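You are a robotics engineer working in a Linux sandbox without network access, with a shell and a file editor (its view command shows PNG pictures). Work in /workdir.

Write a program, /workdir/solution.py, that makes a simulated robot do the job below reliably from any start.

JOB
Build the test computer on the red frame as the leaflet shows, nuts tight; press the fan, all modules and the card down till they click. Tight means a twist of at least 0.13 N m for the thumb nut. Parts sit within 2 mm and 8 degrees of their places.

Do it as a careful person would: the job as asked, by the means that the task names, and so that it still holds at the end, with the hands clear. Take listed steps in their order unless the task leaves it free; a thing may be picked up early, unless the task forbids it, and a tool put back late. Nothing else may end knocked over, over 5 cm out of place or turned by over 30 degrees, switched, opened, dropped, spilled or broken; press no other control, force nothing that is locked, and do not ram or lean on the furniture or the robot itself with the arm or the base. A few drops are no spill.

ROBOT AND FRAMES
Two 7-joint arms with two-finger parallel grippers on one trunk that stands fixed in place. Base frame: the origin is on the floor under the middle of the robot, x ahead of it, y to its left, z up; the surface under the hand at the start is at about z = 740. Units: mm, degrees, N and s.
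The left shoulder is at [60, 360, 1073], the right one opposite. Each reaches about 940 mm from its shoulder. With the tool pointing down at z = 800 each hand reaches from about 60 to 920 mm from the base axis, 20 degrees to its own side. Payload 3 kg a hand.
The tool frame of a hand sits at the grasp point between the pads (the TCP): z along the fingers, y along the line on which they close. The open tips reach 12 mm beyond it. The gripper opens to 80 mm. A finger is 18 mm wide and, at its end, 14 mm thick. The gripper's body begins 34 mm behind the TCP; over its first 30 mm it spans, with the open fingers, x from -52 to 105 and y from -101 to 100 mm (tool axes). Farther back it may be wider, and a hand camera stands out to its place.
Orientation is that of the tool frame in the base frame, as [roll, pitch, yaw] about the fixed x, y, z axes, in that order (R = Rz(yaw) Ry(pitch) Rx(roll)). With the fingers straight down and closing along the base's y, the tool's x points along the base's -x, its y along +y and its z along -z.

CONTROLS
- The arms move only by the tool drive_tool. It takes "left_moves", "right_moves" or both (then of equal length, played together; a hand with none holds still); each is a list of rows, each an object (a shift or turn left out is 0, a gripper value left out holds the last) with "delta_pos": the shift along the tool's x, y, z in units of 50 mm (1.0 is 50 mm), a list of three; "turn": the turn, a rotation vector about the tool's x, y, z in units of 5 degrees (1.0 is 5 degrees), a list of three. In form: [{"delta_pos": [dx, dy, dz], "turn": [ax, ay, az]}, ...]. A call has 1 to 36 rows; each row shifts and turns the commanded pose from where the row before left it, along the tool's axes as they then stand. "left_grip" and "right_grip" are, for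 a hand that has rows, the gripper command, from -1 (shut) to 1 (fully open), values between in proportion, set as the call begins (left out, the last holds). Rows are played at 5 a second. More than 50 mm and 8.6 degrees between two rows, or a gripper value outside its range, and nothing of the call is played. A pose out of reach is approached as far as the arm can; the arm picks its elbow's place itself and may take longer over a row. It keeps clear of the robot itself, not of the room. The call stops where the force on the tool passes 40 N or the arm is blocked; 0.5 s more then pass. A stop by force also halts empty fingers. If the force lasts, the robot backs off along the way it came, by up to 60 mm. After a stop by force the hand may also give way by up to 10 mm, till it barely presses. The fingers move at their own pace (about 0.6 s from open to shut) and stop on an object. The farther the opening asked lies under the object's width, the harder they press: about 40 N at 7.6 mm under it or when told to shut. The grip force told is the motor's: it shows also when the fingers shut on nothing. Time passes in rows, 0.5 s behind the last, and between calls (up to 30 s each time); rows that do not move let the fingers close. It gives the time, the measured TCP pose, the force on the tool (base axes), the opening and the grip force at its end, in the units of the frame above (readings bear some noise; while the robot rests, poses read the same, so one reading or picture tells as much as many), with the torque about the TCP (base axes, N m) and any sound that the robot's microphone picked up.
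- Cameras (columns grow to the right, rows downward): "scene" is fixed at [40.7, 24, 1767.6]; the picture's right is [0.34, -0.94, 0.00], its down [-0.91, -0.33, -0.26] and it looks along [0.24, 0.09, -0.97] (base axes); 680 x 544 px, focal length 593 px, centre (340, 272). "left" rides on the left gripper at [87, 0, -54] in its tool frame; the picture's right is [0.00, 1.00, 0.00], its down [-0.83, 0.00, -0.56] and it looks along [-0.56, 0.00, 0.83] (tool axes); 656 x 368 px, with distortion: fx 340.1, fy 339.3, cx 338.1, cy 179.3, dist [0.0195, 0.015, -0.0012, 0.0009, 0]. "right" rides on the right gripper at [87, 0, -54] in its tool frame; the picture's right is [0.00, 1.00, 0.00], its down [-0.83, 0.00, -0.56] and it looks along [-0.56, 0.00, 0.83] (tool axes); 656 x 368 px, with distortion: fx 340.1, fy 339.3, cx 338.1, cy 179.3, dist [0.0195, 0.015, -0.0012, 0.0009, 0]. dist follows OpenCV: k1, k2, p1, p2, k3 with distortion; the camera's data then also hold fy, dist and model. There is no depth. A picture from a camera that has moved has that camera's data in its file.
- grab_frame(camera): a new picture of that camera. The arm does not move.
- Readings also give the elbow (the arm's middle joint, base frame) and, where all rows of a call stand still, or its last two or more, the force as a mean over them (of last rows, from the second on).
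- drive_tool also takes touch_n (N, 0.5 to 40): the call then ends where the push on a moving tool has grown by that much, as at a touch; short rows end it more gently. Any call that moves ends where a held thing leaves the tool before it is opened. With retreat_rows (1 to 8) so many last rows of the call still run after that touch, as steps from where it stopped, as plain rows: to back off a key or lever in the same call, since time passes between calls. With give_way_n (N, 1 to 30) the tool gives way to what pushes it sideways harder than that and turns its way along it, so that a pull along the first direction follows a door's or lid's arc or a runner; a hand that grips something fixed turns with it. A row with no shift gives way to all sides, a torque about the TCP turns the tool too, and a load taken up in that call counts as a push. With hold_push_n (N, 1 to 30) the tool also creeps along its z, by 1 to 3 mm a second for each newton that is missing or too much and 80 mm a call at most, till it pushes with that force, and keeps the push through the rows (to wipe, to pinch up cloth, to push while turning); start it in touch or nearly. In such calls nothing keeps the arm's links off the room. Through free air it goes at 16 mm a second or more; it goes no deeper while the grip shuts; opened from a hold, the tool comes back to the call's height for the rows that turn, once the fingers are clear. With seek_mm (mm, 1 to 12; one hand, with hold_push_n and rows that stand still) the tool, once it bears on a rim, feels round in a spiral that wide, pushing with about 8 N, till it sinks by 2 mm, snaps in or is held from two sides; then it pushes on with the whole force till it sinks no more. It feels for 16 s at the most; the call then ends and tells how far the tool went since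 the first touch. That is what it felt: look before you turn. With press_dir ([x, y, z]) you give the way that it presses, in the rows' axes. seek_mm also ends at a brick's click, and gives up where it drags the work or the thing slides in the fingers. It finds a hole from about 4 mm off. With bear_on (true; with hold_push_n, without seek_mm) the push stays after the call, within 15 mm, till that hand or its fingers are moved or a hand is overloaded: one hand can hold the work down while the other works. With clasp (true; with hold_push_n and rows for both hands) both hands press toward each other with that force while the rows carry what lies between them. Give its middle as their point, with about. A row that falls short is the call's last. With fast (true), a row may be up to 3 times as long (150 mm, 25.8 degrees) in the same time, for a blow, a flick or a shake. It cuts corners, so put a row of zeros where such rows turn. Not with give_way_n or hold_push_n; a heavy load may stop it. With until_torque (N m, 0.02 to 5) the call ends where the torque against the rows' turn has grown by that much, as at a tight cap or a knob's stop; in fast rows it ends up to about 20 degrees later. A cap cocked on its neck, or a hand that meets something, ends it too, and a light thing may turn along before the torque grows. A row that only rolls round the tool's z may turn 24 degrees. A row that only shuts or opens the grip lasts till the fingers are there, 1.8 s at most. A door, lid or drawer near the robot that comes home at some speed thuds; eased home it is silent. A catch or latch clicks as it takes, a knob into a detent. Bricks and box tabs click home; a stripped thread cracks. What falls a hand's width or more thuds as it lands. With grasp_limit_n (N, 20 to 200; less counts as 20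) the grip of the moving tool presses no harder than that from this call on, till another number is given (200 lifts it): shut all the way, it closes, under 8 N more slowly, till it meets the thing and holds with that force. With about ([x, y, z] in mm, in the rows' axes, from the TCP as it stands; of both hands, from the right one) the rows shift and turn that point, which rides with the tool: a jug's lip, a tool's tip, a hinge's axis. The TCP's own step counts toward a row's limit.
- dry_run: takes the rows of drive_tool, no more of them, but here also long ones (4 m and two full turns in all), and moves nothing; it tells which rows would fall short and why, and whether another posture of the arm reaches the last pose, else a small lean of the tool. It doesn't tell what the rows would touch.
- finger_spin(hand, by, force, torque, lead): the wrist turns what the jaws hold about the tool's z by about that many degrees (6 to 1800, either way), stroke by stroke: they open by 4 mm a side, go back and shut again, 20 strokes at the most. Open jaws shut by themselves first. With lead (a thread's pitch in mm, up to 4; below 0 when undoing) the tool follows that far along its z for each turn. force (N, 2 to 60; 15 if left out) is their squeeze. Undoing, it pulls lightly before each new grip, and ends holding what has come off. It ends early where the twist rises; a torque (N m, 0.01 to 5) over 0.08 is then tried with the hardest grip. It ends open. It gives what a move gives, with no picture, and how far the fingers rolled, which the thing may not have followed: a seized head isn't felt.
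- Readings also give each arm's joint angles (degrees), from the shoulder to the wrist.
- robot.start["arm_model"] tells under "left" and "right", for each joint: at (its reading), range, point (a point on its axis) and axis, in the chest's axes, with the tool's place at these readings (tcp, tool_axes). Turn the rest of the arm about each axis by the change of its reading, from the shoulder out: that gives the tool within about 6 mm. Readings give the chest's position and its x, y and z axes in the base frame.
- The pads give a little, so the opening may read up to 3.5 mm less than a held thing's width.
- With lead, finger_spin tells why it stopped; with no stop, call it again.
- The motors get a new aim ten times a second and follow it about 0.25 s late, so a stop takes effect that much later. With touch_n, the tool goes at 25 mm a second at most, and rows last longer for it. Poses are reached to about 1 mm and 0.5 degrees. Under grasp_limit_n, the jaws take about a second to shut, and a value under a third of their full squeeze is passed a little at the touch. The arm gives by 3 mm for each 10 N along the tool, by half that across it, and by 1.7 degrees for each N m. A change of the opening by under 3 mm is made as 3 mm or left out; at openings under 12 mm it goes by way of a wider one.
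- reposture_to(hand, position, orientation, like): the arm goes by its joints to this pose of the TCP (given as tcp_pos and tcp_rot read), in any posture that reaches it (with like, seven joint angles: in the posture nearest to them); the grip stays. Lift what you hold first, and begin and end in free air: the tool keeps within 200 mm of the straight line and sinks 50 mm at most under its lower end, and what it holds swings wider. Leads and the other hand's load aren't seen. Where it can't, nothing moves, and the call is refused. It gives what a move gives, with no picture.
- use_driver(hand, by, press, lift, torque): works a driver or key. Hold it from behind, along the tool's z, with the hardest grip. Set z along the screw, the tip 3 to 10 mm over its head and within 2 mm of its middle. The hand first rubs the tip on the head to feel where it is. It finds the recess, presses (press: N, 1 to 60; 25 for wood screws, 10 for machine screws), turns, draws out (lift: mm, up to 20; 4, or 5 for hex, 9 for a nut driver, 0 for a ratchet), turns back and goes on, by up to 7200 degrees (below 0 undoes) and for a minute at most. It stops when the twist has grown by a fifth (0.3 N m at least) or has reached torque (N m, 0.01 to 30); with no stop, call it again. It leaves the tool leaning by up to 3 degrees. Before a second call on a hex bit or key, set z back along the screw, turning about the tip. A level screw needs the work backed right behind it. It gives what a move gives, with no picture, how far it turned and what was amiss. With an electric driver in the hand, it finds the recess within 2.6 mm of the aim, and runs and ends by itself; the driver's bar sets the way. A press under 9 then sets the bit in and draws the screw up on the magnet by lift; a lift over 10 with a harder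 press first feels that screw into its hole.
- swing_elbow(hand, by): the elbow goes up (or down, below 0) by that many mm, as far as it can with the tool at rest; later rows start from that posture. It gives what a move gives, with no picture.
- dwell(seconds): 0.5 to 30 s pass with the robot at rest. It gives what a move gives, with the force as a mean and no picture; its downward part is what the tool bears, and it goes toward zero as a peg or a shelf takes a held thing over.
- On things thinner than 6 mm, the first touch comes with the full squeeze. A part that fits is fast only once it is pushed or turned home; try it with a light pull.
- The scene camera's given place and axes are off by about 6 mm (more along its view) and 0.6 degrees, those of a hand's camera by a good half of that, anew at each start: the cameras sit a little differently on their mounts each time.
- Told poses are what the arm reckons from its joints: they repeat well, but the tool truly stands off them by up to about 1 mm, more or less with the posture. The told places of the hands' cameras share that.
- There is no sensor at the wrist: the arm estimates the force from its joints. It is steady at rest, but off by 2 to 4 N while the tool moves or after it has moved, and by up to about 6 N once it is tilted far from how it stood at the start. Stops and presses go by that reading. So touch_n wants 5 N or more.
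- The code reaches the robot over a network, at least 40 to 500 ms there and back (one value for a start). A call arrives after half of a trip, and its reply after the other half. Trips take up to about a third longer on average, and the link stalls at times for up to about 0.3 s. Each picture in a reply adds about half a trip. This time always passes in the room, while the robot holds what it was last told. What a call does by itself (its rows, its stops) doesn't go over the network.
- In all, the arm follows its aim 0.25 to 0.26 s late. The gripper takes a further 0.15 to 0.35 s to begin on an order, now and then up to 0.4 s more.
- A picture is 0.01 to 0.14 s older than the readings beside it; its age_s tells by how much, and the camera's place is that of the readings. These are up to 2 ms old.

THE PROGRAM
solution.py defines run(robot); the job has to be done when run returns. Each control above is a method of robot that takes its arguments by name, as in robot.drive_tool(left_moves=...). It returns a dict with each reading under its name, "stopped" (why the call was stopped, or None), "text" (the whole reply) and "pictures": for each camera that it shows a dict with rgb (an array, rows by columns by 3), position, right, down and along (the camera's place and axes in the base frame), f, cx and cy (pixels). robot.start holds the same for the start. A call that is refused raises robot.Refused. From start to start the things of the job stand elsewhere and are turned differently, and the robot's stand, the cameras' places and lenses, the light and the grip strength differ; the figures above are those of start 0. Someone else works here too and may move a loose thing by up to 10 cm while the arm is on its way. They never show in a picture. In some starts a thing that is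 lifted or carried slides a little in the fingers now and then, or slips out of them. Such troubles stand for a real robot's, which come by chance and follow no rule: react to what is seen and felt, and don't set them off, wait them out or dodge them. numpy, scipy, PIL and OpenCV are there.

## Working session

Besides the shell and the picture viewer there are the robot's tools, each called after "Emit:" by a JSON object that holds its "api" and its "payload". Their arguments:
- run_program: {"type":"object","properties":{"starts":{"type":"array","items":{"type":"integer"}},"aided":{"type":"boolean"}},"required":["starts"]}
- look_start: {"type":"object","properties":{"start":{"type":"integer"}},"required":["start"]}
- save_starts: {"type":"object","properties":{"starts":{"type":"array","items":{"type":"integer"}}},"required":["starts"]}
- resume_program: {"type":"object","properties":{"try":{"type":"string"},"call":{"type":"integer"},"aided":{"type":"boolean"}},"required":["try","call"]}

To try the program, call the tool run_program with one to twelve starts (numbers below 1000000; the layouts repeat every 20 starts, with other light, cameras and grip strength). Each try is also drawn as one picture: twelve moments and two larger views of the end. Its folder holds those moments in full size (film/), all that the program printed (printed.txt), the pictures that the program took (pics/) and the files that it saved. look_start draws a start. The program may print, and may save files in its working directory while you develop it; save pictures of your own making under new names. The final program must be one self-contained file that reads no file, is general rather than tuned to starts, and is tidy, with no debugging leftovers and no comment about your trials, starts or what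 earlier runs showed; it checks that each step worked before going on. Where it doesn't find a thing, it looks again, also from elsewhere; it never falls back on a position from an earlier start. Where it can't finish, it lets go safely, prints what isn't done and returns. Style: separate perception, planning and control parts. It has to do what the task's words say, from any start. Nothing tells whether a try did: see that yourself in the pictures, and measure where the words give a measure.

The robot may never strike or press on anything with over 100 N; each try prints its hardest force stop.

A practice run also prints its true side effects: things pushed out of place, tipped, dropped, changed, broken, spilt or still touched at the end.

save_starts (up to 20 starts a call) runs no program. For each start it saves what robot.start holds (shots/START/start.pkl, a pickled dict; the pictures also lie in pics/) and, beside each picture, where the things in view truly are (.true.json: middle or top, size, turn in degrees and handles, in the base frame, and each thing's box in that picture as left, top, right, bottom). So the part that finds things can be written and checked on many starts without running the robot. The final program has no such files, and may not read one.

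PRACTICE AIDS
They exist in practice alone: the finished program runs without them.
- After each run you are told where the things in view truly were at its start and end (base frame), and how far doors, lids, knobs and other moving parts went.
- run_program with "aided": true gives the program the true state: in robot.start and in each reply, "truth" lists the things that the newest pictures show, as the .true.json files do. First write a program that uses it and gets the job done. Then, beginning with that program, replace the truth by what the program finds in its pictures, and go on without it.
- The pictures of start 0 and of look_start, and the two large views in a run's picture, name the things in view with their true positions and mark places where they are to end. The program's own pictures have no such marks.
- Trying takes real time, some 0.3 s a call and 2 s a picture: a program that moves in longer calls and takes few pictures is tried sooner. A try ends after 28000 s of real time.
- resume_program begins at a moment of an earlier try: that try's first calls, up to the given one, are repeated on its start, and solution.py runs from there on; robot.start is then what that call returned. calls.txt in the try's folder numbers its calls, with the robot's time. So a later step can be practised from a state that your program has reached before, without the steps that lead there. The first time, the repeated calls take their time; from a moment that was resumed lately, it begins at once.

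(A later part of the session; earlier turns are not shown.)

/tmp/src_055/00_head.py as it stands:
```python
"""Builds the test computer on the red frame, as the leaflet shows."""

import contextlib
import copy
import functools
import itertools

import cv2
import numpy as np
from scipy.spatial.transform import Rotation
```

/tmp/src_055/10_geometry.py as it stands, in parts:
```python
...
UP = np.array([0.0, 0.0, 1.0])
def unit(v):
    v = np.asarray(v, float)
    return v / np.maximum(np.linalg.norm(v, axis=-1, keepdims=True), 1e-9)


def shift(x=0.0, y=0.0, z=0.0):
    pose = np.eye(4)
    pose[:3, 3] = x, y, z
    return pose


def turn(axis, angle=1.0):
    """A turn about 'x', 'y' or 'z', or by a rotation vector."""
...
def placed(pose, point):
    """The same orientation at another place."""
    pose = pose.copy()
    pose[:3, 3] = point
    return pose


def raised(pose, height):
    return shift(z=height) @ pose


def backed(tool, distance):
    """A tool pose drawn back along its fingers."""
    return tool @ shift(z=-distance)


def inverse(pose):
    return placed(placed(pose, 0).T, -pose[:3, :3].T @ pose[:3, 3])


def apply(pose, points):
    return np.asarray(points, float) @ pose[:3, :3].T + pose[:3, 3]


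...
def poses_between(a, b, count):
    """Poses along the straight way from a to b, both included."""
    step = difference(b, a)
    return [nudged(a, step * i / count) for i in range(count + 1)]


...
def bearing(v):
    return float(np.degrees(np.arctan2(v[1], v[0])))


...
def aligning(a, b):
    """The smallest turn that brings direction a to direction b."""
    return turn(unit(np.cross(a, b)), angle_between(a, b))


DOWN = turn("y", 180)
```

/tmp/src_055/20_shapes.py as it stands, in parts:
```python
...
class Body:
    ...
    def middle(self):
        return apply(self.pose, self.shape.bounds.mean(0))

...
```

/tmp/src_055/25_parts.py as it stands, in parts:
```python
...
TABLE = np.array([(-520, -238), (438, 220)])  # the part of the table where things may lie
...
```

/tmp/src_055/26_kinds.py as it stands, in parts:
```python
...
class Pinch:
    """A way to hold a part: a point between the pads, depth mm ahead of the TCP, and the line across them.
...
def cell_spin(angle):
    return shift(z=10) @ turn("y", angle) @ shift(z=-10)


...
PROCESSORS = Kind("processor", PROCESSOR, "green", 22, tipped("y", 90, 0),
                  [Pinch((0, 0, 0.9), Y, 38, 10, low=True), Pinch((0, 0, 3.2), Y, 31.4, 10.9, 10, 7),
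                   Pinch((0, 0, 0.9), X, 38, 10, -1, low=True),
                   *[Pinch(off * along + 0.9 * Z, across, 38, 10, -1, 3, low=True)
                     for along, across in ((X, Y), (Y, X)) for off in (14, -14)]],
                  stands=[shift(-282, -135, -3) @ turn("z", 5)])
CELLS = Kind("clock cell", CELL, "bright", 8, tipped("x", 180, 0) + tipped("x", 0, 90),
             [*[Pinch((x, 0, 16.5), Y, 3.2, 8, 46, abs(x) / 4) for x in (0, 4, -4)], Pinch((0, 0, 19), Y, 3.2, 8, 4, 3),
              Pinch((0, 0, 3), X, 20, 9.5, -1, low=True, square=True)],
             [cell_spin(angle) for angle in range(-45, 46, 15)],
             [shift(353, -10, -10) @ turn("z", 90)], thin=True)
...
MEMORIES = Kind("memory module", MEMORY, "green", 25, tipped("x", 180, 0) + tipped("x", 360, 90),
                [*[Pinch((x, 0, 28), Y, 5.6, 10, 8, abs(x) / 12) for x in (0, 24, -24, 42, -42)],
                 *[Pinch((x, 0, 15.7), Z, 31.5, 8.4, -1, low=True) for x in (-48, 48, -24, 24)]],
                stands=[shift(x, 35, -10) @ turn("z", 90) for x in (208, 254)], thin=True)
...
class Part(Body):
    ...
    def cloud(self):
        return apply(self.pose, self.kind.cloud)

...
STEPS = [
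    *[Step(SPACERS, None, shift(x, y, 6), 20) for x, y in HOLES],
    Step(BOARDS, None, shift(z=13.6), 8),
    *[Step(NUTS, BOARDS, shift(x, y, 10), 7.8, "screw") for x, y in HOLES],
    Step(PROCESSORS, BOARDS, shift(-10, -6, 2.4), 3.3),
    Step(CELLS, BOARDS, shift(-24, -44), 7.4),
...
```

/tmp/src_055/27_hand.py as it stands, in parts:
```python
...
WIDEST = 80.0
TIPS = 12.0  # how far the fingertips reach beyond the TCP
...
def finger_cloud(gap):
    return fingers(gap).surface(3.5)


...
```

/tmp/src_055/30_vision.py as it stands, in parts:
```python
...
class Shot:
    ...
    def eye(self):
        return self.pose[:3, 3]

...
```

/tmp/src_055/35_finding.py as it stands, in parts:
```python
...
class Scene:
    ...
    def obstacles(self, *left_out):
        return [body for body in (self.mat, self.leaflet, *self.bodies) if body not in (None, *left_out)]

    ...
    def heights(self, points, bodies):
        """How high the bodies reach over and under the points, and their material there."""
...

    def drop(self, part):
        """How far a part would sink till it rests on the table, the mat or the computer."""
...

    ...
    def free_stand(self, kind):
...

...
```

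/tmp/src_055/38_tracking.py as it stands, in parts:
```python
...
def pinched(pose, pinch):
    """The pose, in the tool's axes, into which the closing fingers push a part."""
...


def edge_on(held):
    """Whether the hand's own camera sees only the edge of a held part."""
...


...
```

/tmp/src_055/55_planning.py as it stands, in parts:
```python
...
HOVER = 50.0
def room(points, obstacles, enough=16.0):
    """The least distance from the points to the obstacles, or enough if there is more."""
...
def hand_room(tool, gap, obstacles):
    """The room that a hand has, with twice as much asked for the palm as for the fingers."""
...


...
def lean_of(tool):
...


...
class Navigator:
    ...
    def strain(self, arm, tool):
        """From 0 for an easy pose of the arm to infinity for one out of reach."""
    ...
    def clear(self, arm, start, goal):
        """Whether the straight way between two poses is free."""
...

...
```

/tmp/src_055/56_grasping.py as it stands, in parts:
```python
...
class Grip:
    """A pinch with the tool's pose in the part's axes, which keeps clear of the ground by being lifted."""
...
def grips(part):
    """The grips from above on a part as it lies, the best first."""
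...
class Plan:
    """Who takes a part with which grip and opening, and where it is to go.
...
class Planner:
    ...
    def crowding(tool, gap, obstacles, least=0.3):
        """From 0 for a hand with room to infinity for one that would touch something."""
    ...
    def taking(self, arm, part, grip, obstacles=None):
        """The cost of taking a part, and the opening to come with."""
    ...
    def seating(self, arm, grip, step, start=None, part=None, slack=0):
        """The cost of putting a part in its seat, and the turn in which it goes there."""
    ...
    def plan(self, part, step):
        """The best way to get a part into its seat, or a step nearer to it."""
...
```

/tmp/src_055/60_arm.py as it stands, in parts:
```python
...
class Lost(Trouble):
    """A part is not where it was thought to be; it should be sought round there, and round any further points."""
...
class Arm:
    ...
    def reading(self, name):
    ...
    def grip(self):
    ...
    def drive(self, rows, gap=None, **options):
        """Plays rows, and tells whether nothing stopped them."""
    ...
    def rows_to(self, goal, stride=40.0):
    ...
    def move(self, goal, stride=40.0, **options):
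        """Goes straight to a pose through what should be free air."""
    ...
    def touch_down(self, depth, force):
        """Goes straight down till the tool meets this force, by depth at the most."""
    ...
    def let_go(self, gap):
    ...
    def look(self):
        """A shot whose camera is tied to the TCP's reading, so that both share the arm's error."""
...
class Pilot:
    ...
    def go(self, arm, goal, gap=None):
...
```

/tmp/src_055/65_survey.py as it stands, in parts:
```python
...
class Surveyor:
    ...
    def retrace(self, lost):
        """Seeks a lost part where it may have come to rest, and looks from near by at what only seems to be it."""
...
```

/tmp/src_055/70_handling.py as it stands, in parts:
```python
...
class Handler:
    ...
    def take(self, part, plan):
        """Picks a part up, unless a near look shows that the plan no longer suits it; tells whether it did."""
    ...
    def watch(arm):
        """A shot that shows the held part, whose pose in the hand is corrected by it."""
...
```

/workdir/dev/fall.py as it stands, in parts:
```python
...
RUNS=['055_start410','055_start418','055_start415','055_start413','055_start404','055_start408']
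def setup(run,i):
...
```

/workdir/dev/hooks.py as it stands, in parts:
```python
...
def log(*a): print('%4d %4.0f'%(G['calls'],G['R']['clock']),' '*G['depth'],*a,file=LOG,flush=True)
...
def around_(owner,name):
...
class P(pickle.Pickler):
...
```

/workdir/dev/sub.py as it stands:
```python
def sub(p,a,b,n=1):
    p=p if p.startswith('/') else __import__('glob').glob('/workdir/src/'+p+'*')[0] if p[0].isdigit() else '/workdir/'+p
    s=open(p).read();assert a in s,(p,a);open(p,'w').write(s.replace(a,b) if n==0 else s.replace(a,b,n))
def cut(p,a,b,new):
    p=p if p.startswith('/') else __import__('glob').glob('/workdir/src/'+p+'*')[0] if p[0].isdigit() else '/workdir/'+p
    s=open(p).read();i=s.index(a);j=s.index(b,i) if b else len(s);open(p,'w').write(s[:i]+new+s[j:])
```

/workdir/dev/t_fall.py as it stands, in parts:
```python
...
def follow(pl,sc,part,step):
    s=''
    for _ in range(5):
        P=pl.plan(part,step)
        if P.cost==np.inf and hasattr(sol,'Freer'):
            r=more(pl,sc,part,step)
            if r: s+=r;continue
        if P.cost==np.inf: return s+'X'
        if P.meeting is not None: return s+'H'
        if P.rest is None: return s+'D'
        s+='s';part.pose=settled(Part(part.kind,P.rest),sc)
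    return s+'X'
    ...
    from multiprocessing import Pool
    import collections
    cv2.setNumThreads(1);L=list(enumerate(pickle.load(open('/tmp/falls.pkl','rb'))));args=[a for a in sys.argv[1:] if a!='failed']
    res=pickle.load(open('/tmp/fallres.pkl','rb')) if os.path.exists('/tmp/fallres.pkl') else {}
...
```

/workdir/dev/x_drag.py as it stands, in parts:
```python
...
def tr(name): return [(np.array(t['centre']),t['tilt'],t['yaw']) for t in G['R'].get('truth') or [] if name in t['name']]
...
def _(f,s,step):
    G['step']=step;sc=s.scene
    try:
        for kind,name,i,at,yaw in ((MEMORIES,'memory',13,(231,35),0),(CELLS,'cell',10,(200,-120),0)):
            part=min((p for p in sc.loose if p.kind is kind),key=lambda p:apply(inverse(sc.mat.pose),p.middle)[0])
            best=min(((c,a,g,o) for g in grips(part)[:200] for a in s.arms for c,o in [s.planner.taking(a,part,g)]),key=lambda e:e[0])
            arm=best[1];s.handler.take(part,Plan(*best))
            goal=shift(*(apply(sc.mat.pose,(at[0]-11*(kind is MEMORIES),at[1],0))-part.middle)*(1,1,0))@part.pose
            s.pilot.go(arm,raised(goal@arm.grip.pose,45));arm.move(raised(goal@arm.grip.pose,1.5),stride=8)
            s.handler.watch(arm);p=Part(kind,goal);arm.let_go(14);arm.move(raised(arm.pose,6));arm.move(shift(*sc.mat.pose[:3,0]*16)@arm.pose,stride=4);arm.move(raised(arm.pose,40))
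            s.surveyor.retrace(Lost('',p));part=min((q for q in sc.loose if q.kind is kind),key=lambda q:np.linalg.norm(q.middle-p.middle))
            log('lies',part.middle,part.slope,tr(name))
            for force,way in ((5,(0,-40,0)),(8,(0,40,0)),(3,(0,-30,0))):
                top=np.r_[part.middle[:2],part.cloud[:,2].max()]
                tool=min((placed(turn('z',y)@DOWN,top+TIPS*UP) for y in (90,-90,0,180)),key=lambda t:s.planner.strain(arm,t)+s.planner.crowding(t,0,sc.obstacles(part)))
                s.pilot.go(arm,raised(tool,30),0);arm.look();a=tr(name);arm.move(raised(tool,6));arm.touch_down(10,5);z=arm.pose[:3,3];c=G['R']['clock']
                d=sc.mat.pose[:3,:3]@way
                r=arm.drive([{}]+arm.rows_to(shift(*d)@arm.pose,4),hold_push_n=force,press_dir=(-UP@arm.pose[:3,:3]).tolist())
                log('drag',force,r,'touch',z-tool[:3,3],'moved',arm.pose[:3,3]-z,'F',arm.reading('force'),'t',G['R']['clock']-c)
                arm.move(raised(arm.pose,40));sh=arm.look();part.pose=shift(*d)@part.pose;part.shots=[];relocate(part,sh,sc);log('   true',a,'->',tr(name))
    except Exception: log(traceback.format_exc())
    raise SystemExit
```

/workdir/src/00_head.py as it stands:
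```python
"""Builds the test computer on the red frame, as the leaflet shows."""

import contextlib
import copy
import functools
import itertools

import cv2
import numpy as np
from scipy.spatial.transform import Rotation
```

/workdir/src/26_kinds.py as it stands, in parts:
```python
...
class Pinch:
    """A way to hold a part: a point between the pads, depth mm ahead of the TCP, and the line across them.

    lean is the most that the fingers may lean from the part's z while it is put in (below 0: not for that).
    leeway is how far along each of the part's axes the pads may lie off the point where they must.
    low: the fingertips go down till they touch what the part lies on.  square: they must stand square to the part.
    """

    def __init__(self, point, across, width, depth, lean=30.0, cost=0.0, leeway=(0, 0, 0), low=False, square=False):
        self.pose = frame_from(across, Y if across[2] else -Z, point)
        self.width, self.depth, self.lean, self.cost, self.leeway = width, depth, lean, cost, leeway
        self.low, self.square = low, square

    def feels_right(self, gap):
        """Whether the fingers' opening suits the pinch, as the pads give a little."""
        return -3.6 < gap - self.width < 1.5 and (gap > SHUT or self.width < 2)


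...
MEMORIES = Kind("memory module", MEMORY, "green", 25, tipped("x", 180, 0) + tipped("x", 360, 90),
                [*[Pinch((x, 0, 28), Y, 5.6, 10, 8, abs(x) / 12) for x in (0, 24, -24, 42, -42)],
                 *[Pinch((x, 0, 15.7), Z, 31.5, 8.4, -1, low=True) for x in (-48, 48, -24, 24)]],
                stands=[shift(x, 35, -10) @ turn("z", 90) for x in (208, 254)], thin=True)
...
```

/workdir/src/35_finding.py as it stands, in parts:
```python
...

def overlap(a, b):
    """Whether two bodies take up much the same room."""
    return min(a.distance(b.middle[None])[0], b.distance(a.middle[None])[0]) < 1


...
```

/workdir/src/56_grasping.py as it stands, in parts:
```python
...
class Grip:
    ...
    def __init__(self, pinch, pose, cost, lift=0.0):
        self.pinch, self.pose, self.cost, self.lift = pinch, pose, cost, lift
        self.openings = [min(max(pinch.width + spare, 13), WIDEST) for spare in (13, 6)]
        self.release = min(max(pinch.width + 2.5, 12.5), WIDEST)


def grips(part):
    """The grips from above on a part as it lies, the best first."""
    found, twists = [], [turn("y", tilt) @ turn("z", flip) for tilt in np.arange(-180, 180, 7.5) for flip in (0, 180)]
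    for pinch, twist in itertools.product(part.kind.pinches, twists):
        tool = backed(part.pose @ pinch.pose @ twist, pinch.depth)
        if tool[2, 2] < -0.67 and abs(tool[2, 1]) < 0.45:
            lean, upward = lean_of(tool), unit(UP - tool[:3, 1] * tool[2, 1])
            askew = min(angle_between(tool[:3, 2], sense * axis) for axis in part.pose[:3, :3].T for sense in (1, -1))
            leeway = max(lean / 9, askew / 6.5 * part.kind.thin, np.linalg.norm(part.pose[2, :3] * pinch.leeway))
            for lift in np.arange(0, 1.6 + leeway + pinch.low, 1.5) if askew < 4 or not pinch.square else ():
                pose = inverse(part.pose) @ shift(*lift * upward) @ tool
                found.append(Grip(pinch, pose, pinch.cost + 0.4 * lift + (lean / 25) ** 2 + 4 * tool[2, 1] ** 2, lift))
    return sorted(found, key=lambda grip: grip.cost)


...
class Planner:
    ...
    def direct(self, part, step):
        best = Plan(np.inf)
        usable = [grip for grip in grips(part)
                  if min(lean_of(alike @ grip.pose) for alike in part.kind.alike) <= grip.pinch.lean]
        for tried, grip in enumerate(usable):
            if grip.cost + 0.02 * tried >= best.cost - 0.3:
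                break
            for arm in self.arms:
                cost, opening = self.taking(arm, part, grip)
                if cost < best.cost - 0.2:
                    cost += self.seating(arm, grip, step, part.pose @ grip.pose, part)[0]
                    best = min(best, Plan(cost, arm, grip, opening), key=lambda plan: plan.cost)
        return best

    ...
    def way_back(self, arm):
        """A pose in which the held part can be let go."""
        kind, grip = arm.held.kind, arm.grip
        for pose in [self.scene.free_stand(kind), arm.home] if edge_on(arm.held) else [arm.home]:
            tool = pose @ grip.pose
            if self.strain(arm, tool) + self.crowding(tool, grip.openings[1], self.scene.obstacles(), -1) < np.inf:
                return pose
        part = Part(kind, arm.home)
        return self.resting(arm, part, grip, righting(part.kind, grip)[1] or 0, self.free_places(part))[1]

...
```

```bash
cd /workdir; sed -n 90,200p dev/hooks.py | cut -c1-260; cat dev/t_plan.py | head -30
```

```text
    return '(%.1f %.1f|%.1f %.1f %.2f)'%tuple(d[[0,1,3,4,5]])
def state(arm):
    s,step=G['b'].fitter,G['step']
    return ('left %.1f '%s.left_to_go(arm,step)+off(s,arm,step,arm.pose) if arm.held else str(difference(arm.pose,G.get('goal',np.eye(4)))))+' F%s gap %.1f'%(arm.reading('force'),arm.gap)
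for n_ in ('touch_down','bear'):
    @around_(Arm,n_)
    def _(f,arm,*a,n_=n_):
        c=G['calls'];b=state(arm);f(arm,*a)
        if G['calls']>c: log(n_,G['calls']-c,*([b.split('F')[0],'->'] if n_=='touch_down' else []),state(arm))
@around_(Fitter,'push_home')
def _(f,arm,kind,seat,plumb,forces):
    c=G['calls'];f(arm,kind,seat,plumb,forces);log('PUSH',kind.name[:4],'grip' if arm.held else 'tips',forces,'clicked' if arm.clicked else 'no',G['calls']-c,state(arm))
@around_(Fitter,'entered')
def _(f,s,arm,step,goal):
    r=f(s,arm,step,goal)
    if G.get('seek'): log('after seek',r,state(arm))
    G['seek']=False;return r
@around_(Arm,'drive')
def _(f,arm,rows,gap=None,**k):
    r=f(arm,rows,gap,**k);G['seek']='seek_mm' in k
    if 'until_torque' in k: log('stroke',r,state(arm),arm.reading('ft_torque').tolist())
    return r
@around_(Arm,'set_gap')
def _(f,arm,gap):
    f(arm,gap)
    if gap==0: G['shut']=arm.gap
@around_(Planner,'pressing')
def _(f,s,arm,part):
    G['goal']=f(s,arm,part);return G['goal']
@around_(Fitter,'screw')
def _(f,s,arm,step):
    if SCREW: return f(s,arm,step)
    return True
@around_(Fitter,'secure')
def _(f,s,step):
    p=s.placed;f(s,step)
    if step.fastening: seated(p,s.arm.look(),s.scene)
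    if not SCREW and step.kind is NUTS: p.pose=raised(s.scene.seat(step),4.4)
@around_(Builder,'advance')
def _(f,s,step,attempt):
    try: return f(s,step,attempt)
    except Trouble as t: log('TROUBLE',type(t).__name__,t);raise
@around_(Builder,'recover')
def _(f,s,t):
    try: return f(s,t)
    except Trouble as t: log('TROUBLE in recovery',t);raise
class P(pickle.Pickler):
    def persistent_id(s,o):
        if isinstance(o,(Kind,Shape,Pinch)):
            return IDS.get(id(o))
    def reducer_override(s,o):
        if isinstance(o,Shot):
            d=dict(o.__dict__);d['raw']=(d['raw']*255+.5).astype('uint8') if d['raw'].dtype!=np.uint8 else d['raw'];return (dict,(dict(d,_cls='Shot'),))
        if isinstance(o,(Body,Lens,Scene,Shape)): return (dict,(dict(o.__dict__,_cls=type(o).__name__),))
        return NotImplemented
OBJ={k:v for k,v in GL.items() if isinstance(v,(Kind,Shape))};IDS={id(v):k for k,v in OBJ.items()}
def dump(name,o):
    import gzip
    with gzip.open(name+'.pk','wb',1) as f: P(f).dump(o)
def load(path):
    import gzip
    u=pickle.Unpickler.__new__(type('U',(pickle.Unpickler,),{'persistent_load':lambda s,k:OBJ[k]}));u.__init__(gzip.open(path));memo={}
    def fix(o):
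        if id(o) in memo: return memo[id(o)][0]
        if isinstance(o,dict) and '_cls' in o:
            n=object.__new__(GL[o['_cls']]);memo[id(o)]=n,o;n.__dict__.update({k:fix(v) for k,v in o.items() if k!='_cls'})
            if isinstance(n,Shot): n.raw=n.raw.astype(np.float32)/255
            return n
        return type(o)(map(fix,o)) if isinstance(o,(list,tuple)) else o
    return fix(u.load())
@around_(Builder,'do')
def _(f,s,step):
    i=STEPS.index(step);G['step']=step
    if i<G.get('first',0) or i>LAST or i in SKIP: return
    for p in s.scene.loose: p.shots=[]
    dump('state%02d'%i,(i,G['calls'],s.scene,[(a.lens,a.mount,a.parked) for a in s.arms],[G['R'][k] for k in KEEP]))
    log('=== step',i,step.kind.name,'real %d'%(time.time()-G['t0']));G['depth']=1
    try: return f(s,step)
    finally: G['depth']=0
KEEP=['arm_model']
@around_(Surveyor,'survey')
def _(f,s):
    if not RESUME: return f(s)
    G['first'],G['calls'],sc,A,_=load(RESUME);s.scene.__dict__.update(sc.__dict__)
    for a,(l,m,p) in zip(s.arms,A): a.lens,a.mount,a.parked=l,m,p
def run(robot):
    st=dict(robot.start)
    if RESUME:
        st=pickle.load(open(os.path.dirname(RESUME)+'/start.pkl','rb'));pics=st['pictures'];st.update(robot.start);st['pictures']=pics
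    pickle.dump(st,open('start.pkl','wb'));G['R']=dict(st)
    try:
        b=Builder(Count(robot,st));G['b']=b;b.build();log('END real %d'%(time.time()-G['t0']))
    except Exception: log(traceback.format_exc());raise
from tools import *
class A:
    def __init__(s,side,st):
        chest=frame_from(*st["chest axes"][1:],st["chest position"]);s.side=side;s.kinematics=Kinematics(st["arm_model"][side],chest);s.parked=False;s.barred=[];s.held=None;s.pose=placed(DOWN,(400,0,1000));s.gap=80
def scene_of(k):
    f=f'/tmp/scene{k}.pkl';names={v.name:v for v in KIT}
    if not os.path.exists(f):
        S,F,T=survey(k);F.pose[2,3]=758;sc=Scene();sc.lay_out(F);V=TopView(S,sc)
        for kind,n in KIT.items(): sc.loose+=find_parts(kind,n,S,V,sc)[:n]
        pickle.dump((F.pose,[(p.kind.name,p.pose) for p in sc.loose]),open(f,'wb'))
    F,P=pickle.load(open(f,'rb'));sc=Scene();sc.lay_out(Body(FRAME,F));sc.loose=[Part(names[n],p) for n,p in P];return sc
def job(k):
    sc=scene_of(k);st=pickle.load(open(f'/workdir/shots/{k}/start.pkl','rb'));arms=[A(s,st) for s in ('left','right')];pl=Planner(Navigator(sc,arms));out=[];t0=time.time()
    for step in STEPS:
        ps=[p for p in sc.loose if p.kind is step.kind];s='-'
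        if ps:
            p=ps[0];s=''
            for _ in range(4):
                t1=time.time();P=pl.plan(p,step)
                if P.cost==np.inf: s+='FAIL';break
                s+='%s%d'%(P.arm.side[0].upper(),P.cost)+('^%d'%lean_of(p.pose@P.grip.pose) if lean_of(p.pose@P.grip.pose)>10 else '')+('(%ds)'%(time.time()-t1) if time.time()-t1>5 else '')
                if P.meeting is not None: s+='H x%d'%P.second.grip.pinch.pose[0,3]
                if P.rest is None: break
                t=Part(p.kind,P.rest);s+='>t%d>'%t.tilt;p.pose=settled(t,sc)
            sc.loose.remove(p)
        sc.built.append(Part(step.kind,sc.seat(step)));out.append(step.kind.name.split()[-1][:3]+':'+s if step.kind not in (SPACERS,NUTS) else s)
    return f'{k} {time.time()-t0:.0f}s '+' '.join(out)
if __name__=='__main__':
    from multiprocessing import Pool
    cv2.setNumThreads(1)
```

```bash
cd /workdir; cat > dev/e.py <<'E'
from sub import *
sub('26','''    low: the fingertips go down till they touch what the part lies on.  square: they must stand square to the part.
    """
''','''    low: the fingertips go down till they touch what the part lies on.  square: they must stand square to the part.
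    play is how far the pads may be askew to a part that is loose in its holder, so that the palm keeps clear.
    """
''')
sub('26','''cost=0.0, leeway=(0, 0, 0), low=False, square=False):''','''cost=0.0, leeway=(0, 0, 0), low=False, square=False,
                 play=0):''')
sub('26','''self.low, self.square = low, square''','''self.low, self.square, self.play = low, square, play''')
sub('26','''[*[Pinch((x, 0, 28), Y, 5.6, 10, 8, abs(x) / 12) for x in (0, 24, -24, 42, -42)],
''','''[*[Pinch((x, 0, 25), Y, 5.6, 8, 8, abs(x) / 12, play=5) for x in (0, 24, -24, 42, -42)],
                 Pinch((0, 0, 28), Y, 5.6, 10, 8, 7),
''')
sub('56','''        self.release = min(max(pinch.width + 2.5, 12.5), WIDEST)
''','''        self.release = min(max(pinch.width + 2.5, 12.5), WIDEST)

    @property
    def closed(self):
        """The grip once the fingers have pushed the part square to them."""
        return Grip(self.pinch, inverse(pinched(inverse(self.pose), self.pinch)), self.cost)
''')
sub('56','''    for pinch, twist in itertools.product(part.kind.pinches, twists):
        tool = backed(part.pose @ pinch.pose @ twist, pinch.depth)
''','''    askances = [(pinch, roll) for pinch in part.kind.pinches for roll in {0, pinch.play, -pinch.play}]
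    for (pinch, roll), twist in itertools.product(askances, twists):
        tool = backed(part.pose @ pinch.pose @ turn("x", roll) @ twist, pinch.depth)
''')
sub('56','''                found.append(Grip(pinch, pose, pinch.cost + 0.4 * lift + (lean / 25) ** 2 + 4 * tool[2, 1] ** 2, lift))''',
'''                cost = pinch.cost + 0.4 * lift + 0.1 * abs(roll) + (lean / 25) ** 2 + 4 * tool[2, 1] ** 2
                found.append(Grip(pinch, pose, cost, lift))''')
sub('56','''self.seating(arm, grip, step, part.pose @ grip.pose, part)[0]''','''self.seating(arm, grip.closed, step, part.pose @ grip.pose, part)[0]''')
sub('56','''        for pose in [self.scene.free_stand(kind), arm.home] if edge_on(arm.held) else [arm.home]:
''','''        stand = self.scene.free_stand(kind) if edge_on(arm.held) else None
        for pose in [arm.home] if stand is None else [stand, raised(stand, 5), arm.home]:
''')
E
dev/py dev/e.py; cat > /tmp/t.py <<'E'
from fall import *
for run in RUNS[:4]:
  for i in (13,14):
    if not os.path.exists(f'/workdir/runs/{run}/state{i:02d}.pk'): continue
    sc,pl=setup(run,i)
    for p in [p for p in sc.loose if p.kind is MEMORIES]:
        t=time.time();P=pl.plan(p,STEPS[i]);T=p.pose@P.grip.pose
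        print(run,i,apply(inverse(sc.mat.pose),p.middle).round(),'%.1f'%P.cost,P.arm.side,P.grip.pinch.pose[:3,3],'lift',P.grip.lift,'roll %.1f'%np.degrees(T[2,1]),'lean %.1f'%lean_of(T),P.opening,P.meeting is not None,'room %.1f'%hand_room(T,P.opening,sc.obstacles(p)),'%.1fs'%(time.time()-t))
E
dev/py /tmp/t.py
```

```text
055_start410 13 [207.  35.   7.] 3.3 right [ 0.  0. 25.] lift 0.0 roll 5.1 lean 5.1 18.6 False room 2.9 0.6s
055_start410 13 [253.  35.   7.] 4.2 right [ 0.  0. 25.] lift 1.5 roll 5.1 lean 5.1 18.6 False room 1.7 0.7s
055_start410 14 [254.  35.   7.] 4.3 right [ 0.  0. 25.] lift 1.5 roll 5.1 lean 5.1 18.6 False room 1.7 0.6s
055_start418 13 [208.  35.   7.] 3.8 right [ 0.  0. 25.] lift 0.0 roll 5.0 lean 5.0 18.6 False room 2.9 0.8s
055_start418 13 [254.  35.   7.] 4.7 right [ 0.  0. 25.] lift 1.5 roll 5.0 lean 5.0 18.6 False room 1.7 0.9sTraceback (most recent call last):
  File "/tmp/t.py", line 7, in <module>
    t=time.time();P=pl.plan(p,STEPS[i]);T=p.pose@P.grip.pose
                                                 ^^^^^^^^^^^
AttributeError: 'NoneType' object has no attribute 'pose'
```

```bash
cd /workdir; python3 - <<'E'
s=open('dev/x_drag.py').read().split('\n',1)[1]
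s=s.replace("part=min((p for p in sc.loose if p.kind is kind),key=lambda p:apply","part=max((p for p in sc.loose if p.kind is kind),key=lambda p:apply")
s=s.replace("grips(part)[:200]","grips(part)[:600]")
s=s.replace("arm=best[1];s.handler.take(part,Plan(*best))","arm=best[1];log('lift',best[2].lift,tr(name));s.handler.take(part,Plan(*best));log('lifted',arm.reading('force'),tr(name))")
open('dev/x_drag.py','w').write("MEMORIES.pinches[0].play=6.5\n"+s)
E
dev/mk DUMP=0 EXTRA=dev/x_drag.py
```

```text
(no output)
```

Emit:
{"api": "run_program", "payload": {"starts": [412], "aided": true}}

```text
start 412: the program ran to its end; ended at 74 s after 31 calls; force stops 1, the hardest at 47 N; side effects: rig memory0 is still touched; rig memory1 is still touched; picture: runs/058_start412/film.png
truly, at the start (base frame, mm): nylon spacer middle [303.0, -155.0, 754.0], turned -7.0 degrees; nylon spacer middle [542.0, 28.0, 754.0], turned 2.0 degrees; nylon spacer middle [222.0, 173.0, 746.0], turned 175.0 degrees; nylon spacer middle [434.0, 96.0, 754.0], turned 31.0 degrees; blue main board middle [487.0, 246.0, 770.0], turned 2.0 degrees; processor middle [291.0, 260.0, 757.0], turned -85.0 degrees; alloy heat sink middle [310.0, 188.0, 763.0], turned -7.0 degrees; test drive middle [466.0, -332.0, 783.0], turned -90.0 degrees; clock cell middle [416.0, -375.0, 758.0], turned 0.0 degrees; thumb nut middle [288.0, -189.0, 755.0], turned -163.0 degrees; thumb nut middle [366.0, -290.0, 755.0], turned -178.0 degrees; thumb nut middle [305.0, 86.0, 755.0], turned 148.0 degrees; thumb nut middle [340.0, -202.0, 755.0], turned 116.0 degrees; cooler fan middle [349.0, -349.0, 755.0], turned 169.0 degrees; green memory module middle [461.0, -230.0, 764.0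], turned 0.0 degrees; green memory module middle [461.0, -276.0, 764.0], turned 0.0 degrees
truly, at the end (base frame, mm): nylon spacer middle [303.0, -155.0, 754.0], turned -7.0 degrees; nylon spacer middle [542.0, 28.0, 754.0], turned 2.0 degrees; nylon spacer middle [222.0, 173.0, 746.0], turned 175.0 degrees; nylon spacer middle [434.0, 96.0, 754.0], turned 31.0 degrees; blue main board middle [487.0, 246.0, 770.0], turned 2.0 degrees; processor middle [291.0, 260.0, 757.0], turned -85.0 degrees; alloy heat sink middle [310.0, 188.0, 763.0], turned -7.0 degrees; test drive middle [466.0, -332.0, 783.0], turned -90.0 degrees; clock cell middle [415.0, -375.0, 758.0], turned 0.0 degrees; thumb nut middle [288.0, -189.0, 755.0], turned -163.0 degrees; thumb nut middle [366.0, -290.0, 755.0], turned -178.0 degrees; thumb nut middle [305.0, 86.0, 755.0], turned 148.0 degrees; thumb nut middle [340.0, -202.0, 755.0], turned 116.0 degrees; cooler fan middle [349.0, -349.0, 755.0], turned 169.0 degrees; green memory module middle [461.0, -230.0, 764.0], turned 0.0 degrees; green memory module middle [462.0, -241.0, 774.0], turned 0.0 degrees
```

```bash
cd /workdir; tail -22 runs/058_start412/log.txt | cut -c1-220
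```

```text
  11   14  calib 0.72 0.86 [-3.   2.5 -8.6  0.3  0.  -0.3] [425.9 -21.7 757.3] -89.94 5
  20   28  calib 0.66 0.80 [ 0.5  0.4  4.1 -0.1  0.4 -0.3] [425.  -22.  757.3] -89.92 4
  20   28  stock - [] + board(486,246 t4 s73) drive(466,-332 t0 s100) module(460,-229 t0 s100) module(461,-276 t0 s100) card(223,-259 t97 s75) module(273,-288 t0 s100) sink(310,188 t1 s70) fan(348,-349 t0 s88) processor(
  20   28  lift 0.0 [(array([ 461., -230.,  764.]), 0, 0.0), (array([ 461., -276.,  764.]), 0, 0.0)]
  20   28  take module [ 461.4 -276.   762.8] t0 right cost 1.2 lean 6 open 18  
  23   62  reloc module 0.79 [-1.  -0.2  0.8  0.2  0.6 -0.1] t0 TRUE[0.4 0.3 0.5] t0 y0.0
  25   64  reloc module 0.64 [ 0.3 -0.  -0.1  0.2 -0.3 -0.1] t0 TRUE[0.2 0.3 0.6] t0 y0.0
  27   67  closed gap 5.1 [-0.2  1.3  0.4] F [-3.6  3.6  0.4]
  28   69  lifted [0.  0.1 0. ] [(array([ 461., -230.,  764.]), 0, 0.0), (array([ 461., -278.,  786.]), 6, 0.0)]
  31   73  ! drive_tool ['stopped in row 3 (right hand): the force on the tool passed its limit at 47 N (the readings are from after the stop); the commande']
  31   73  Traceback (most recent call last):
  File "solution.py", line 3143, in _
    s.pilot.go(arm,raised(goal@arm.grip.pose,45));arm.move(raised(goal@arm.grip.pose,1.5),stride=8)
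                                                  ~~~~~~~~^^^^^^^^^^^^^^^^^^^^^^^^^^^^^^^^^^^^^^^^^
  File "solution.py", line 2160, in move
    raise Trouble(f"the {self.side} hand was stopped on its way")
<run_path>.Trouble: the right hand was stopped on its way
```

```bash
cd /workdir; cat > dev/x_drag.py <<'E'
def tr(name): return [(np.array(t['centre']),t['tilt'],t['yaw']) for t in G['R'].get('truth') or [] if name in t['name']]
@around_(Builder,'do')
def _(f,s,step):
    G['step']=step;sc=s.scene
    try:
        for kind,name,at in ((MEMORIES,'memory',(20,25,0)),(CELLS,'cell',(0,-45,0)),(PROCESSORS,'processor',(0,-150,-10))):
            part=max((p for p in sc.loose if p.kind is kind),key=lambda p:apply(inverse(sc.mat.pose),p.middle)[0])
            best=min(((c,a,g,o) for g in grips(part)[:600] for a in s.arms for c,o in [s.planner.taking(a,part,g)]),key=lambda e:e[0])
            arm=best[1];s.handler.take(part,Plan(*best))
            goal=shift(*(apply(sc.mat.pose,at)-(*part.middle[:2],part.cloud[:,2].min())))@part.pose
            if kind.thin: goal=goal@turn('x',20)
            s.pilot.go(arm,raised(goal@arm.grip.pose,45));arm.move(raised(goal@arm.grip.pose,4),stride=8)
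            s.handler.watch(arm);p=Part(kind,goal);arm.let_go(78);arm.move(raised(arm.pose,60))
            s.surveyor.retrace(Lost('',p));part=min((q for q in sc.loose if q.kind is kind),key=lambda q:np.linalg.norm(q.middle-p.middle))
            log('lies',part.middle,part.slope,tr(name))
            for force,way in ((5,(-25,0,0)),(8,(25,0,0)),(3,(0,-20,0)),(0,(0,20,0))):
                top=np.r_[part.middle[:2],part.cloud[:,2].max()]
                tool=min((placed(turn('z',y)@DOWN,top+TIPS*UP) for y in (90,-90,0,180)),key=lambda t:s.planner.strain(arm,t)+s.planner.crowding(t,0,sc.obstacles(part)))
                s.pilot.go(arm,raised(tool,30),0);arm.look();a=tr(name);arm.move(raised(tool,6));arm.touch_down(10,5);z=arm.pose[:3,3];c=G['R']['clock'];F=arm.reading('force')
                d=sc.mat.pose[:3,:3]@way
                r=arm.drive([{}]+arm.rows_to(shift(*d)@arm.pose,4),**(dict(hold_push_n=force,press_dir=(-UP@arm.pose[:3,:3]).tolist()) if force else {}))
                log('drag',force,r,'touch',z-tool[:3,3],F,'moved',arm.pose[:3,3]-z,'F',arm.reading('force'),'t',G['R']['clock']-c)
                arm.move(raised(arm.pose,40));sh=arm.look();b=tr(name);log('   true',a,'->',b)
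                part.pose=shift(*(min((x[0]-part.middle for x in b),key=np.linalg.norm))*(1,1,0))@part.pose
    except Exception: log(traceback.format_exc())
    raise SystemExit
E
dev/mk DUMP=0 EXTRA=dev/x_drag.py
```

```text
(no output)
```

Emit:
{"api": "run_program", "payload": {"starts": [412], "aided": true}}

```text
start 412: the program ran to its end; ended at 314 s after 182 calls; force stops 1, the hardest at 40 N; side effects: none; picture: runs/059_start412/film.png
truly, at the start (base frame, mm): nylon spacer middle [303.0, -155.0, 754.0], turned -7.0 degrees; nylon spacer middle [542.0, 28.0, 754.0], turned 2.0 degrees; nylon spacer middle [222.0, 173.0, 746.0], turned 175.0 degrees; nylon spacer middle [434.0, 96.0, 754.0], turned 31.0 degrees; blue main board middle [487.0, 246.0, 770.0], turned 2.0 degrees; processor middle [291.0, 260.0, 757.0], turned -85.0 degrees; alloy heat sink middle [310.0, 188.0, 763.0], turned -7.0 degrees; test drive middle [466.0, -332.0, 783.0], turned -90.0 degrees; clock cell middle [416.0, -375.0, 758.0], turned 0.0 degrees; thumb nut middle [288.0, -189.0, 755.0], turned -163.0 degrees; thumb nut middle [366.0, -290.0, 755.0], turned -178.0 degrees; thumb nut middle [305.0, 86.0, 755.0], turned 148.0 degrees; thumb nut middle [340.0, -202.0, 755.0], turned 116.0 degrees; cooler fan middle [349.0, -349.0, 755.0], turned 169.0 degrees; green memory module middle [461.0, -230.0, 764.0], turned 0.0 degrees; green memory module middle [461.0, -276.0, 764.0], turned 0.0 degrees
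truly, at the end (base frame, mm): nylon spacer middle [303.0, -155.0, 754.0], turned -7.0 degrees; nylon spacer middle [434.0, 96.0, 754.0], turned 31.0 degrees; blue main board middle [487.0, 246.0, 770.0], turned 2.0 degrees; processor middle [271.0, -8.0, 750.0], turned -87.0 degrees; test drive middle [466.0, -332.0, 783.0], turned -90.0 degrees; clock cell middle [369.0, -32.0, 760.0], turned -6.0 degrees; thumb nut middle [288.0, -189.0, 755.0], turned -162.0 degrees; thumb nut middle [366.0, -290.0, 755.0], turned -178.0 degrees; thumb nut middle [305.0, 86.0, 755.0], turned 148.0 degrees; thumb nut middle [340.0, -202.0, 755.0], turned 116.0 degrees; cooler fan middle [349.0, -349.0, 755.0], turned 169.0 degrees; green memory module middle [461.0, -230.0, 764.0], turned 0.0 degrees; green memory module middle [441.0, -74.0, 761.0], turned -6.0 degrees; power module middle [273.0, -288.0, 768.0], turned -90.0 degrees; network card middle [224.0, -259.0, 750.0], turned -114.0 degrees; grey antistatic board middle [391.0, -50.0, 752.0], turned -90.0 degrees
```

```bash
cd /workdir; tail -n +4 runs/059_start412/log.txt | grep -v -E "reloc|held|touch_down" | cut -c1-250
```

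```text
  20   28  take module [ 461.4 -276.   762.9] t0 right cost 1.7 lean 5 open 18  
  28   69  closed gap 5.1 [ 0.1  1.  -0.2] F [-0.8  2.5  1.3]
  43   88  stock - [] + module(450,-54 t88 s77) n 18
  43   88  lies [450.2 -54.3 760.5] 1.2174292662443094 [(array([ 461., -230.,  764.]), 0, 0.0), (array([451., -54., 761.]), 90, 0.0)]
  49  114  drag 5 True touch [ 0.5 -0.2 -0.7] [-0.4 -1.6  1.1] moved [ 0.5 25.6  0.2] F [-0.6 -4.6  5.7] t 2.200000000000003
  51  115     true [(array([ 461., -230.,  764.]), 0, 0.0), (array([451., -54., 761.]), 90, 0.0)] -> [(array([ 461., -230.,  764.]), 0, 0.0), (array([451., -29., 761.]), 90, -3.0)]
  56  121  drag 8 True touch [-0.4  0.  -0.6] [-0.4 -1.7  1. ] moved [  1.6 -23.9   0.1] F [-0.5  2.4  6.6] t 2.200000000000003
  58  122     true [(array([ 461., -230.,  764.]), 0, 0.0), (array([451., -29., 761.]), 90, -3.0)] -> [(array([ 461., -230.,  764.]), 0, 0.0), (array([453., -54., 761.]), 90, -10.0)]
  63  128  drag 3 True touch [-0.3 -0.1 -0.5] [ 0.4 -1.5  1.6] moved [-19.4   0.3   0. ] F [ 0.9 -3.8  7.4] t 1.7999999999999972
  65  130     true [(array([ 461., -230.,  764.]), 0, 0.0), (array([453., -54., 761.]), 90, -10.0)] -> [(array([ 461., -230.,  764.]), 0, 0.0), (array([440., -54., 761.]), 90, -10.0)]
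  70  136  drag 0 True touch [ 0.8 -0.3 -0.7] [ 0.2 -2.   2.4] moved [19.5  0.1  0.2] F [-1.6 -1.9  1.3] t 1.799999999999983
  72  137     true [(array([ 461., -230.,  764.]), 0, 0.0), (array([440., -54., 761.]), 90, -10.0)] -> [(array([ 461., -230.,  764.]), 0, 0.0), (array([440., -54., 761.]), 90, -10.0)]
  72  137  take cell [ 415.9 -375.4  757.6] t0 left cost 6.9 lean 22 open 16  
  81  158  closed gap 1.8 [-0.2  0.2 -0.1] F [ 0.9  1.7 -0.6]
  97  179  stock - ['module'] + cell(380,-29 t70 s65) module(483,-77 t91 s50) n 18
  97  179  lies [380.2 -29.5 761.1] 19.744807204744177 [(array([380., -30., 760.]), 90, -6.0)]
 103  203  drag 5 True touch [-0.3 -0.2 -3.9] [ 0.7 -0.9  0.4] moved [ 0.4 23.7 -0.5] F [ 0.1 -2.5  3.8] t 2.1999999999999886
 105  204     true [(array([380., -30., 760.]), 90, -6.0)] -> [(array([380.,  -7., 760.]), 90, -6.0)]
 110  211  drag 8 True touch [-0.4 -0.3 -3.3] [1.  0.2 1. ] moved [  0.7 -25.2  -1.3] F [1.  2.1 7.1] t 2.1999999999999886
 112  212     true [(array([380.,  -7., 760.]), 90, -6.0)] -> [(array([380., -31., 760.]), 90, -6.0)]
 117  218  drag 3 True touch [ 0.1  0.2 -4.3] [0.1 0.1 1.4] moved [-20.   -0.5  -0.3] F [ 0.6 -0.2  1.9] t 1.8000000000000114
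 119  219     true [(array([380., -31., 760.]), 90, -6.0)] -> [(array([369., -32., 760.]), 90, -6.0)]
 124  225  drag 0 True touch [ 0.5 -0.3 -4. ] [-0.1  0.7 -0.8] moved [19.8  0.7 -0.7] F [ 0.  -0.7 -0.1] t 1.9000000000000057
 126  226     true [(array([369., -32., 760.]), 90, -6.0)] -> [(array([369., -32., 760.]), 90, -6.0)]
 126  226  take processor [291.  260.5 758.1] t0 left cost 2.0 lean 22 open 51  
 138  253  closed gap 36.1 [ 0.  -0.1  0.5] F [ 0.5 -1.1 -1. ]
 153  273  stock - [] + processor(275,-22 t0 s77) n 18
 153  273  lies [275.3 -22.2 749.6] 0.0 [(array([275., -23., 750.]), 0, -85.0)]
 159  292  drag 5 True touch [ 0.4 -0.   0.8] [ 1.1 -0.1  0.2] moved [ 0.  25.   0.1] F [ 1.7 -1.8  1.9] t 2.1999999999999886
 161  293     true [(array([275., -23., 750.]), 0, -85.0)] -> [(array([275.,  -8., 750.]), 0, -87.0)]
 166  299  ! drive_tool ['stopped in row 3 (left hand): the force on the tool passed its limit at 40 N (the readings are from after the stop); the commanded']
 166  299  drag 8 False touch [ 0.  -0.2  1.1] [0.5 0.2 0.1] moved [ 0.6 -1.9  0.1] F [-0.5  0.2  0.4] t 1.2000000000000455
 168  300     true [(array([275.,  -8., 750.]), 0, -87.0)] -> [(array([275.,  -8., 750.]), 0, -87.0)]
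 173  306  drag 3 True touch [-0.2 -0.4  1.1] [-1.2 -0.1  1. ] moved [-19.2   0.4   0. ] F [2.3 2.7 2.3] t 1.8000000000000114
 175  307     true [(array([275.,  -8., 750.]), 0, -87.0)] -> [(array([270.,  -8., 750.]), 0, -87.0)]
 180  313  drag 0 True touch [0. 0. 1.] [-1.4  0.7  2.2] moved [20.   0.1  0.4] F [-0.2  0.5  0.2] t 1.8000000000000114
 182  314     true [(array([270.,  -8., 750.]), 0, -87.0)] -> [(array([271.,  -8., 750.]), 0, -87.0)]
```

```bash
cd /workdir; cat > src/57_sliding.py <<'E'
# ----------------------------------------------------------------------------
# Planning, fourth part: sliding a part that cannot be taken where it lies
# ----------------------------------------------------------------------------

class Slide:
    """Who puts the shut fingertips on a part and in which pose, by how much they move, and how the part then lies."""

    def __init__(self, arm, tool, way, rest):
        self.arm, self.tool, self.way, self.rest = arm, tool, way, rest


class Slider:
    def __init__(self, planner):
        self.planner, self.scene = planner, planner.scene
        self.tried = []  # where parts have been slid from, and in which direction

    def tracks(self, part):
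        """For each direction in which a part is free to slide, the shifts by which it can and how it would then lie."""
        obstacles, lying = self.scene.obstacles(part), Part(part.kind, laid_flat(part))
        cloud, long = part.cloud + 1.5 * UP, part.pose[:3, :3] @ part.kind.along
        least = min(room(cloud, obstacles), 0.7) - 1
        angles = [bearing(self.scene.mat.pose[:3, 0]) + angle for angle in range(0, 360, 30)]
        for angle in angles + [bearing(long), bearing(-long)] * (part.shape.radius > 40):
            track = []
            for way in np.outer(np.arange(4, 170, 4), turn("z", angle)[:3, 0]):
                ground = apply(inverse(self.scene.mat.pose), part.middle + way)[:2]
                if room(cloud + way, obstacles) < least or (ground < TABLE[0] + 40).any() or (ground > TABLE[1] - 40).any():
                    break
                rest = shift(*way) @ lying.pose
                track.append((way, raised(rest, -self.scene.drop(Part(part.kind, rest)))))
            yield track

    def openness(self, part, rest, usable):
        """The most room that the hand has for one of these grips on a part in this pose, if the part fits there."""
        obstacles = self.scene.obstacles(part)
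        if room(apply(rest, part.kind.cloud) + 1.5 * UP, obstacles) < 0.5:
            return -np.inf
        return max((hand_room(raised(rest @ grip.pose, 3), grip.openings[0], obstacles) for grip in usable), default=0)

    def goals(self, part):
        """Shifts after which a part could be taken, each with its cost and how the part then lies, the best first."""
        lying, goals = Part(part.kind, laid_flat(part)), []
        spins = [cell_spin(angle) for angle in range(0, 180, 30)] if part.kind is CELLS else [np.eye(4)]
        usable = [Grip(grip.pinch, spin @ grip.pose, 0) for spin in spins
                  for grip in grips(Part(part.kind, lying.pose @ spin)) if grip.lift == 0]
        usable = list({(id(grip.pinch), *np.round((lying.pose @ grip.pose)[:3, 1:3].ravel() * 3)): grip
                       for grip in usable[::-1] if lean_of(lying.pose @ grip.pose) < 24}.values())
        for track in self.tracks(part):
            rooms = [(way, rest, self.openness(part, rest, usable)) for way, rest in track[::-3]]
            again = sum(np.linalg.norm(start - part.middle) < 15 and unit(track[0][0]) @ direction > 0.8
                        for start, direction in self.tried) if track else 0
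            for before, (way, rest, free) in zip([*rooms[1:], None], rooms):
                if free > 2:
                    goals.append((np.linalg.norm(way) / 20 + 3 * (before is None or before[2] < 2) + 8 * again, way, rest))
            goals += [(30 - np.linalg.norm(way) / 20 + 8 * again, way, rest) for way, rest in track[3:][-1:]]
        return sorted(goals, key=lambda goal: goal[0])

    def touch(self, part, way, rest):
        """The best arm and pose for fingertips that lie on a part and go along with it, if there are any."""
        obstacles, best = self.scene.obstacles(part), (np.inf, None, None)
        reach = ((part.cloud - part.middle) @ unit(way)).max()
        sinking = max(part.cloud[:, 2].max() - apply(rest, part.kind.cloud)[:, 2].max(), 0) / 2
        options = [((pitch / 25) ** 2 + (roll / 12) ** 2 + 3 * ahead, ahead, turn("z", yaw) @ turn([roll, pitch, 0]) @ DOWN)
                   for ahead, pitch, roll in itertools.product((0, 0.4, 0.7), (0, 15, -15, 30, -30, 45, -45), (0, 15, -15))
                   for yaw in bearing(way) + np.arange(0, 360, 30)]
        for cost, ahead, tool in sorted(options, key=lambda option: option[0]):
            if cost > best[0] - 1:
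                break
            tips = apply(tool, finger_cloud(0))
            lowest = tips[tips[:, 2] < tips[:, 2].min() + 1].mean(0)
            tool = placed(tool, part.middle + ahead * reach * unit(way) - lowest)
            tips = apply(tool, finger_cloud(0))
            tool = raised(tool, max((self.scene.heights(tips, [part])[0] - tips[:, 2]).max(), 0))
            end = shift(*way - sinking * UP) @ tool
            for pose in (tool, end, backed(tool, HOVER), *poses_between(tool, end, 6)[1:-1]):
                cost += 0.3 * self.planner.crowding(pose, 0, obstacles, 1) if cost < best[0] else 0
            for arm in self.planner.arms if cost < best[0] else ():
                strain = sum(self.planner.strain(arm, pose) for pose in (tool, end, backed(tool, HOVER))) / 2
                best = min(best, (cost + strain, arm, tool), key=lambda entry: entry[0])
        return best[1:]

    def slide(self, part, step):
        """The best way to slide a part to where it can be taken, or else as far as it goes; None if there is none."""
        start, fallback, failures = part.pose, None, collections.Counter()
        for _, way, rest in self.goals(part):
            direction = round(bearing(way))
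            if failures[direction] < 2 and failures.total() < 12:
                failures[direction] += 1
                arm, tool = self.touch(part, way, rest)
                if arm:
                    part.pose = rest
                    cost, part.pose = self.planner.plan(part, step).cost, start
                    if cost < np.inf:
                        return Slide(arm, tool, way, rest)
                    fallback = fallback or Slide(arm, tool, way, rest)
        return fallback
E
cat > dev/e.py <<'E'
from sub import *
sub('35','''def overlap(a, b):''','''def laid_flat(part):
    """The pose into which a part turns about its middle once it has lost what it leans on."""
    flat = part.kind.thin or part.kind is PROCESSORS
    axis = part.face if flat else max(part.pose[:3, :3].T, key=lambda axis: abs(axis[2]))
    return shift(*part.middle) @ aligning(axis, UP if axis[2] > 0 else -UP) @ shift(*-part.middle) @ part.pose


def overlap(a, b):''')
sub('00','import contextlib','import collections\nimport contextlib')
E
dev/py dev/e.py; cat src/00_head.py; cat > dev/t_more.py <<'E'
def more(pl,sc,part,step):
    if not hasattr(pl,'slider'): pl.slider=Slider(pl)
    S=pl.slider.slide(part,step)
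    if S is None: return ''
    pl.slider.tried.append((part.middle,unit(S.way)));part.pose=S.rest
    return 'g'
E
sed -i "s/hasattr(sol,'Freer')/hasattr(sol,'Slider')/" dev/t_fall.py; head -12 dev/tools.py | cut -c1-200; cp /tmp/fallres.pkl /tmp/fallres0.pkl; time dev/py dev/t_fall.py 13 14 failed
```

```text
"""Builds the test computer on the red frame, as the leaflet shows."""

import collections
import contextlib
import copy
import functools
import itertools

import cv2
import numpy as np
from scipy.spatial.transform import Rotation
import sys,os,subprocess,glob,pickle,json,time
sys.path.insert(0,'/workdir/dev')
subprocess.run(['/workdir/dev/build.sh','/tmp/sol.py']);sys.path.insert(0,'/tmp')
from sol import *
import sol
from geo import load_pic
from mont import mont
np.set_printoptions(precision=2,suppress=True,linewidth=170)
def draw(shot,bodies,others=(),zoom=3,pad=15,reach=2,box_=None):
    T=[Trace(shot,b,list(others)+list(bodies)+shot.riders) for b in bodies]
    px=np.concatenate([shot.project(apply(t.body.pose,t.local)) for t in T]) if T else np.zeros((0,2))
    if box_ is None:
Still running in the background as job /tmp/bash_jobs.1000/c37dc8556dea (pid 19094).
```

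```bash
cd /workdir; grep -n "def first_hit" -A22 src/20_shapes.py; grep -n "def distance" -A14 src/20_shapes.py | head -40; cat /tmp/bash_jobs.1000/c37dc8556dea/stdout | tail -3
```

```text
127:    def distance(self, points):
128-        """How far points lie outside the shape (below 0: inside)."""
129-        offset = np.abs(points[:, None] - (self.low + self.high) / 2)
130-        half = (self.high - self.low) / 2
131-        over = offset - half
132-        for i in np.flatnonzero(self.axis >= 0):
133-            across = [k for k in range(3) if k != self.axis[i]]
134-            over[:, i, across[0]] = np.linalg.norm(offset[:, i, across], axis=1) - half[i, across[0]]
135-            over[:, i, across[1]] = -1e3
136-        return (np.linalg.norm(np.maximum(over, 0), axis=2) + np.minimum(over.max(2), 0)).min(1)
137-
138-    @functools.cached_property
139-    def skin(self):
140-        """Points spread evenly over the outside, as seen from the middle, with their normals and materials."""
141-        random, middle, hits = np.random.default_rng(0), self.bounds.mean(0), []
--
180:    def distance(self, points):
181-        return self.shape.distance(apply(inverse(self.pose), points))
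    T=[Trace(shot,b,list(others)+list(bodies)+shot.riders) for b in bodies]
    px=np.concatenate([shot.project(apply(t.body.pose,t.local)) for t in T]) if T else np.zeros((0,2))
    if box_ is None:
```

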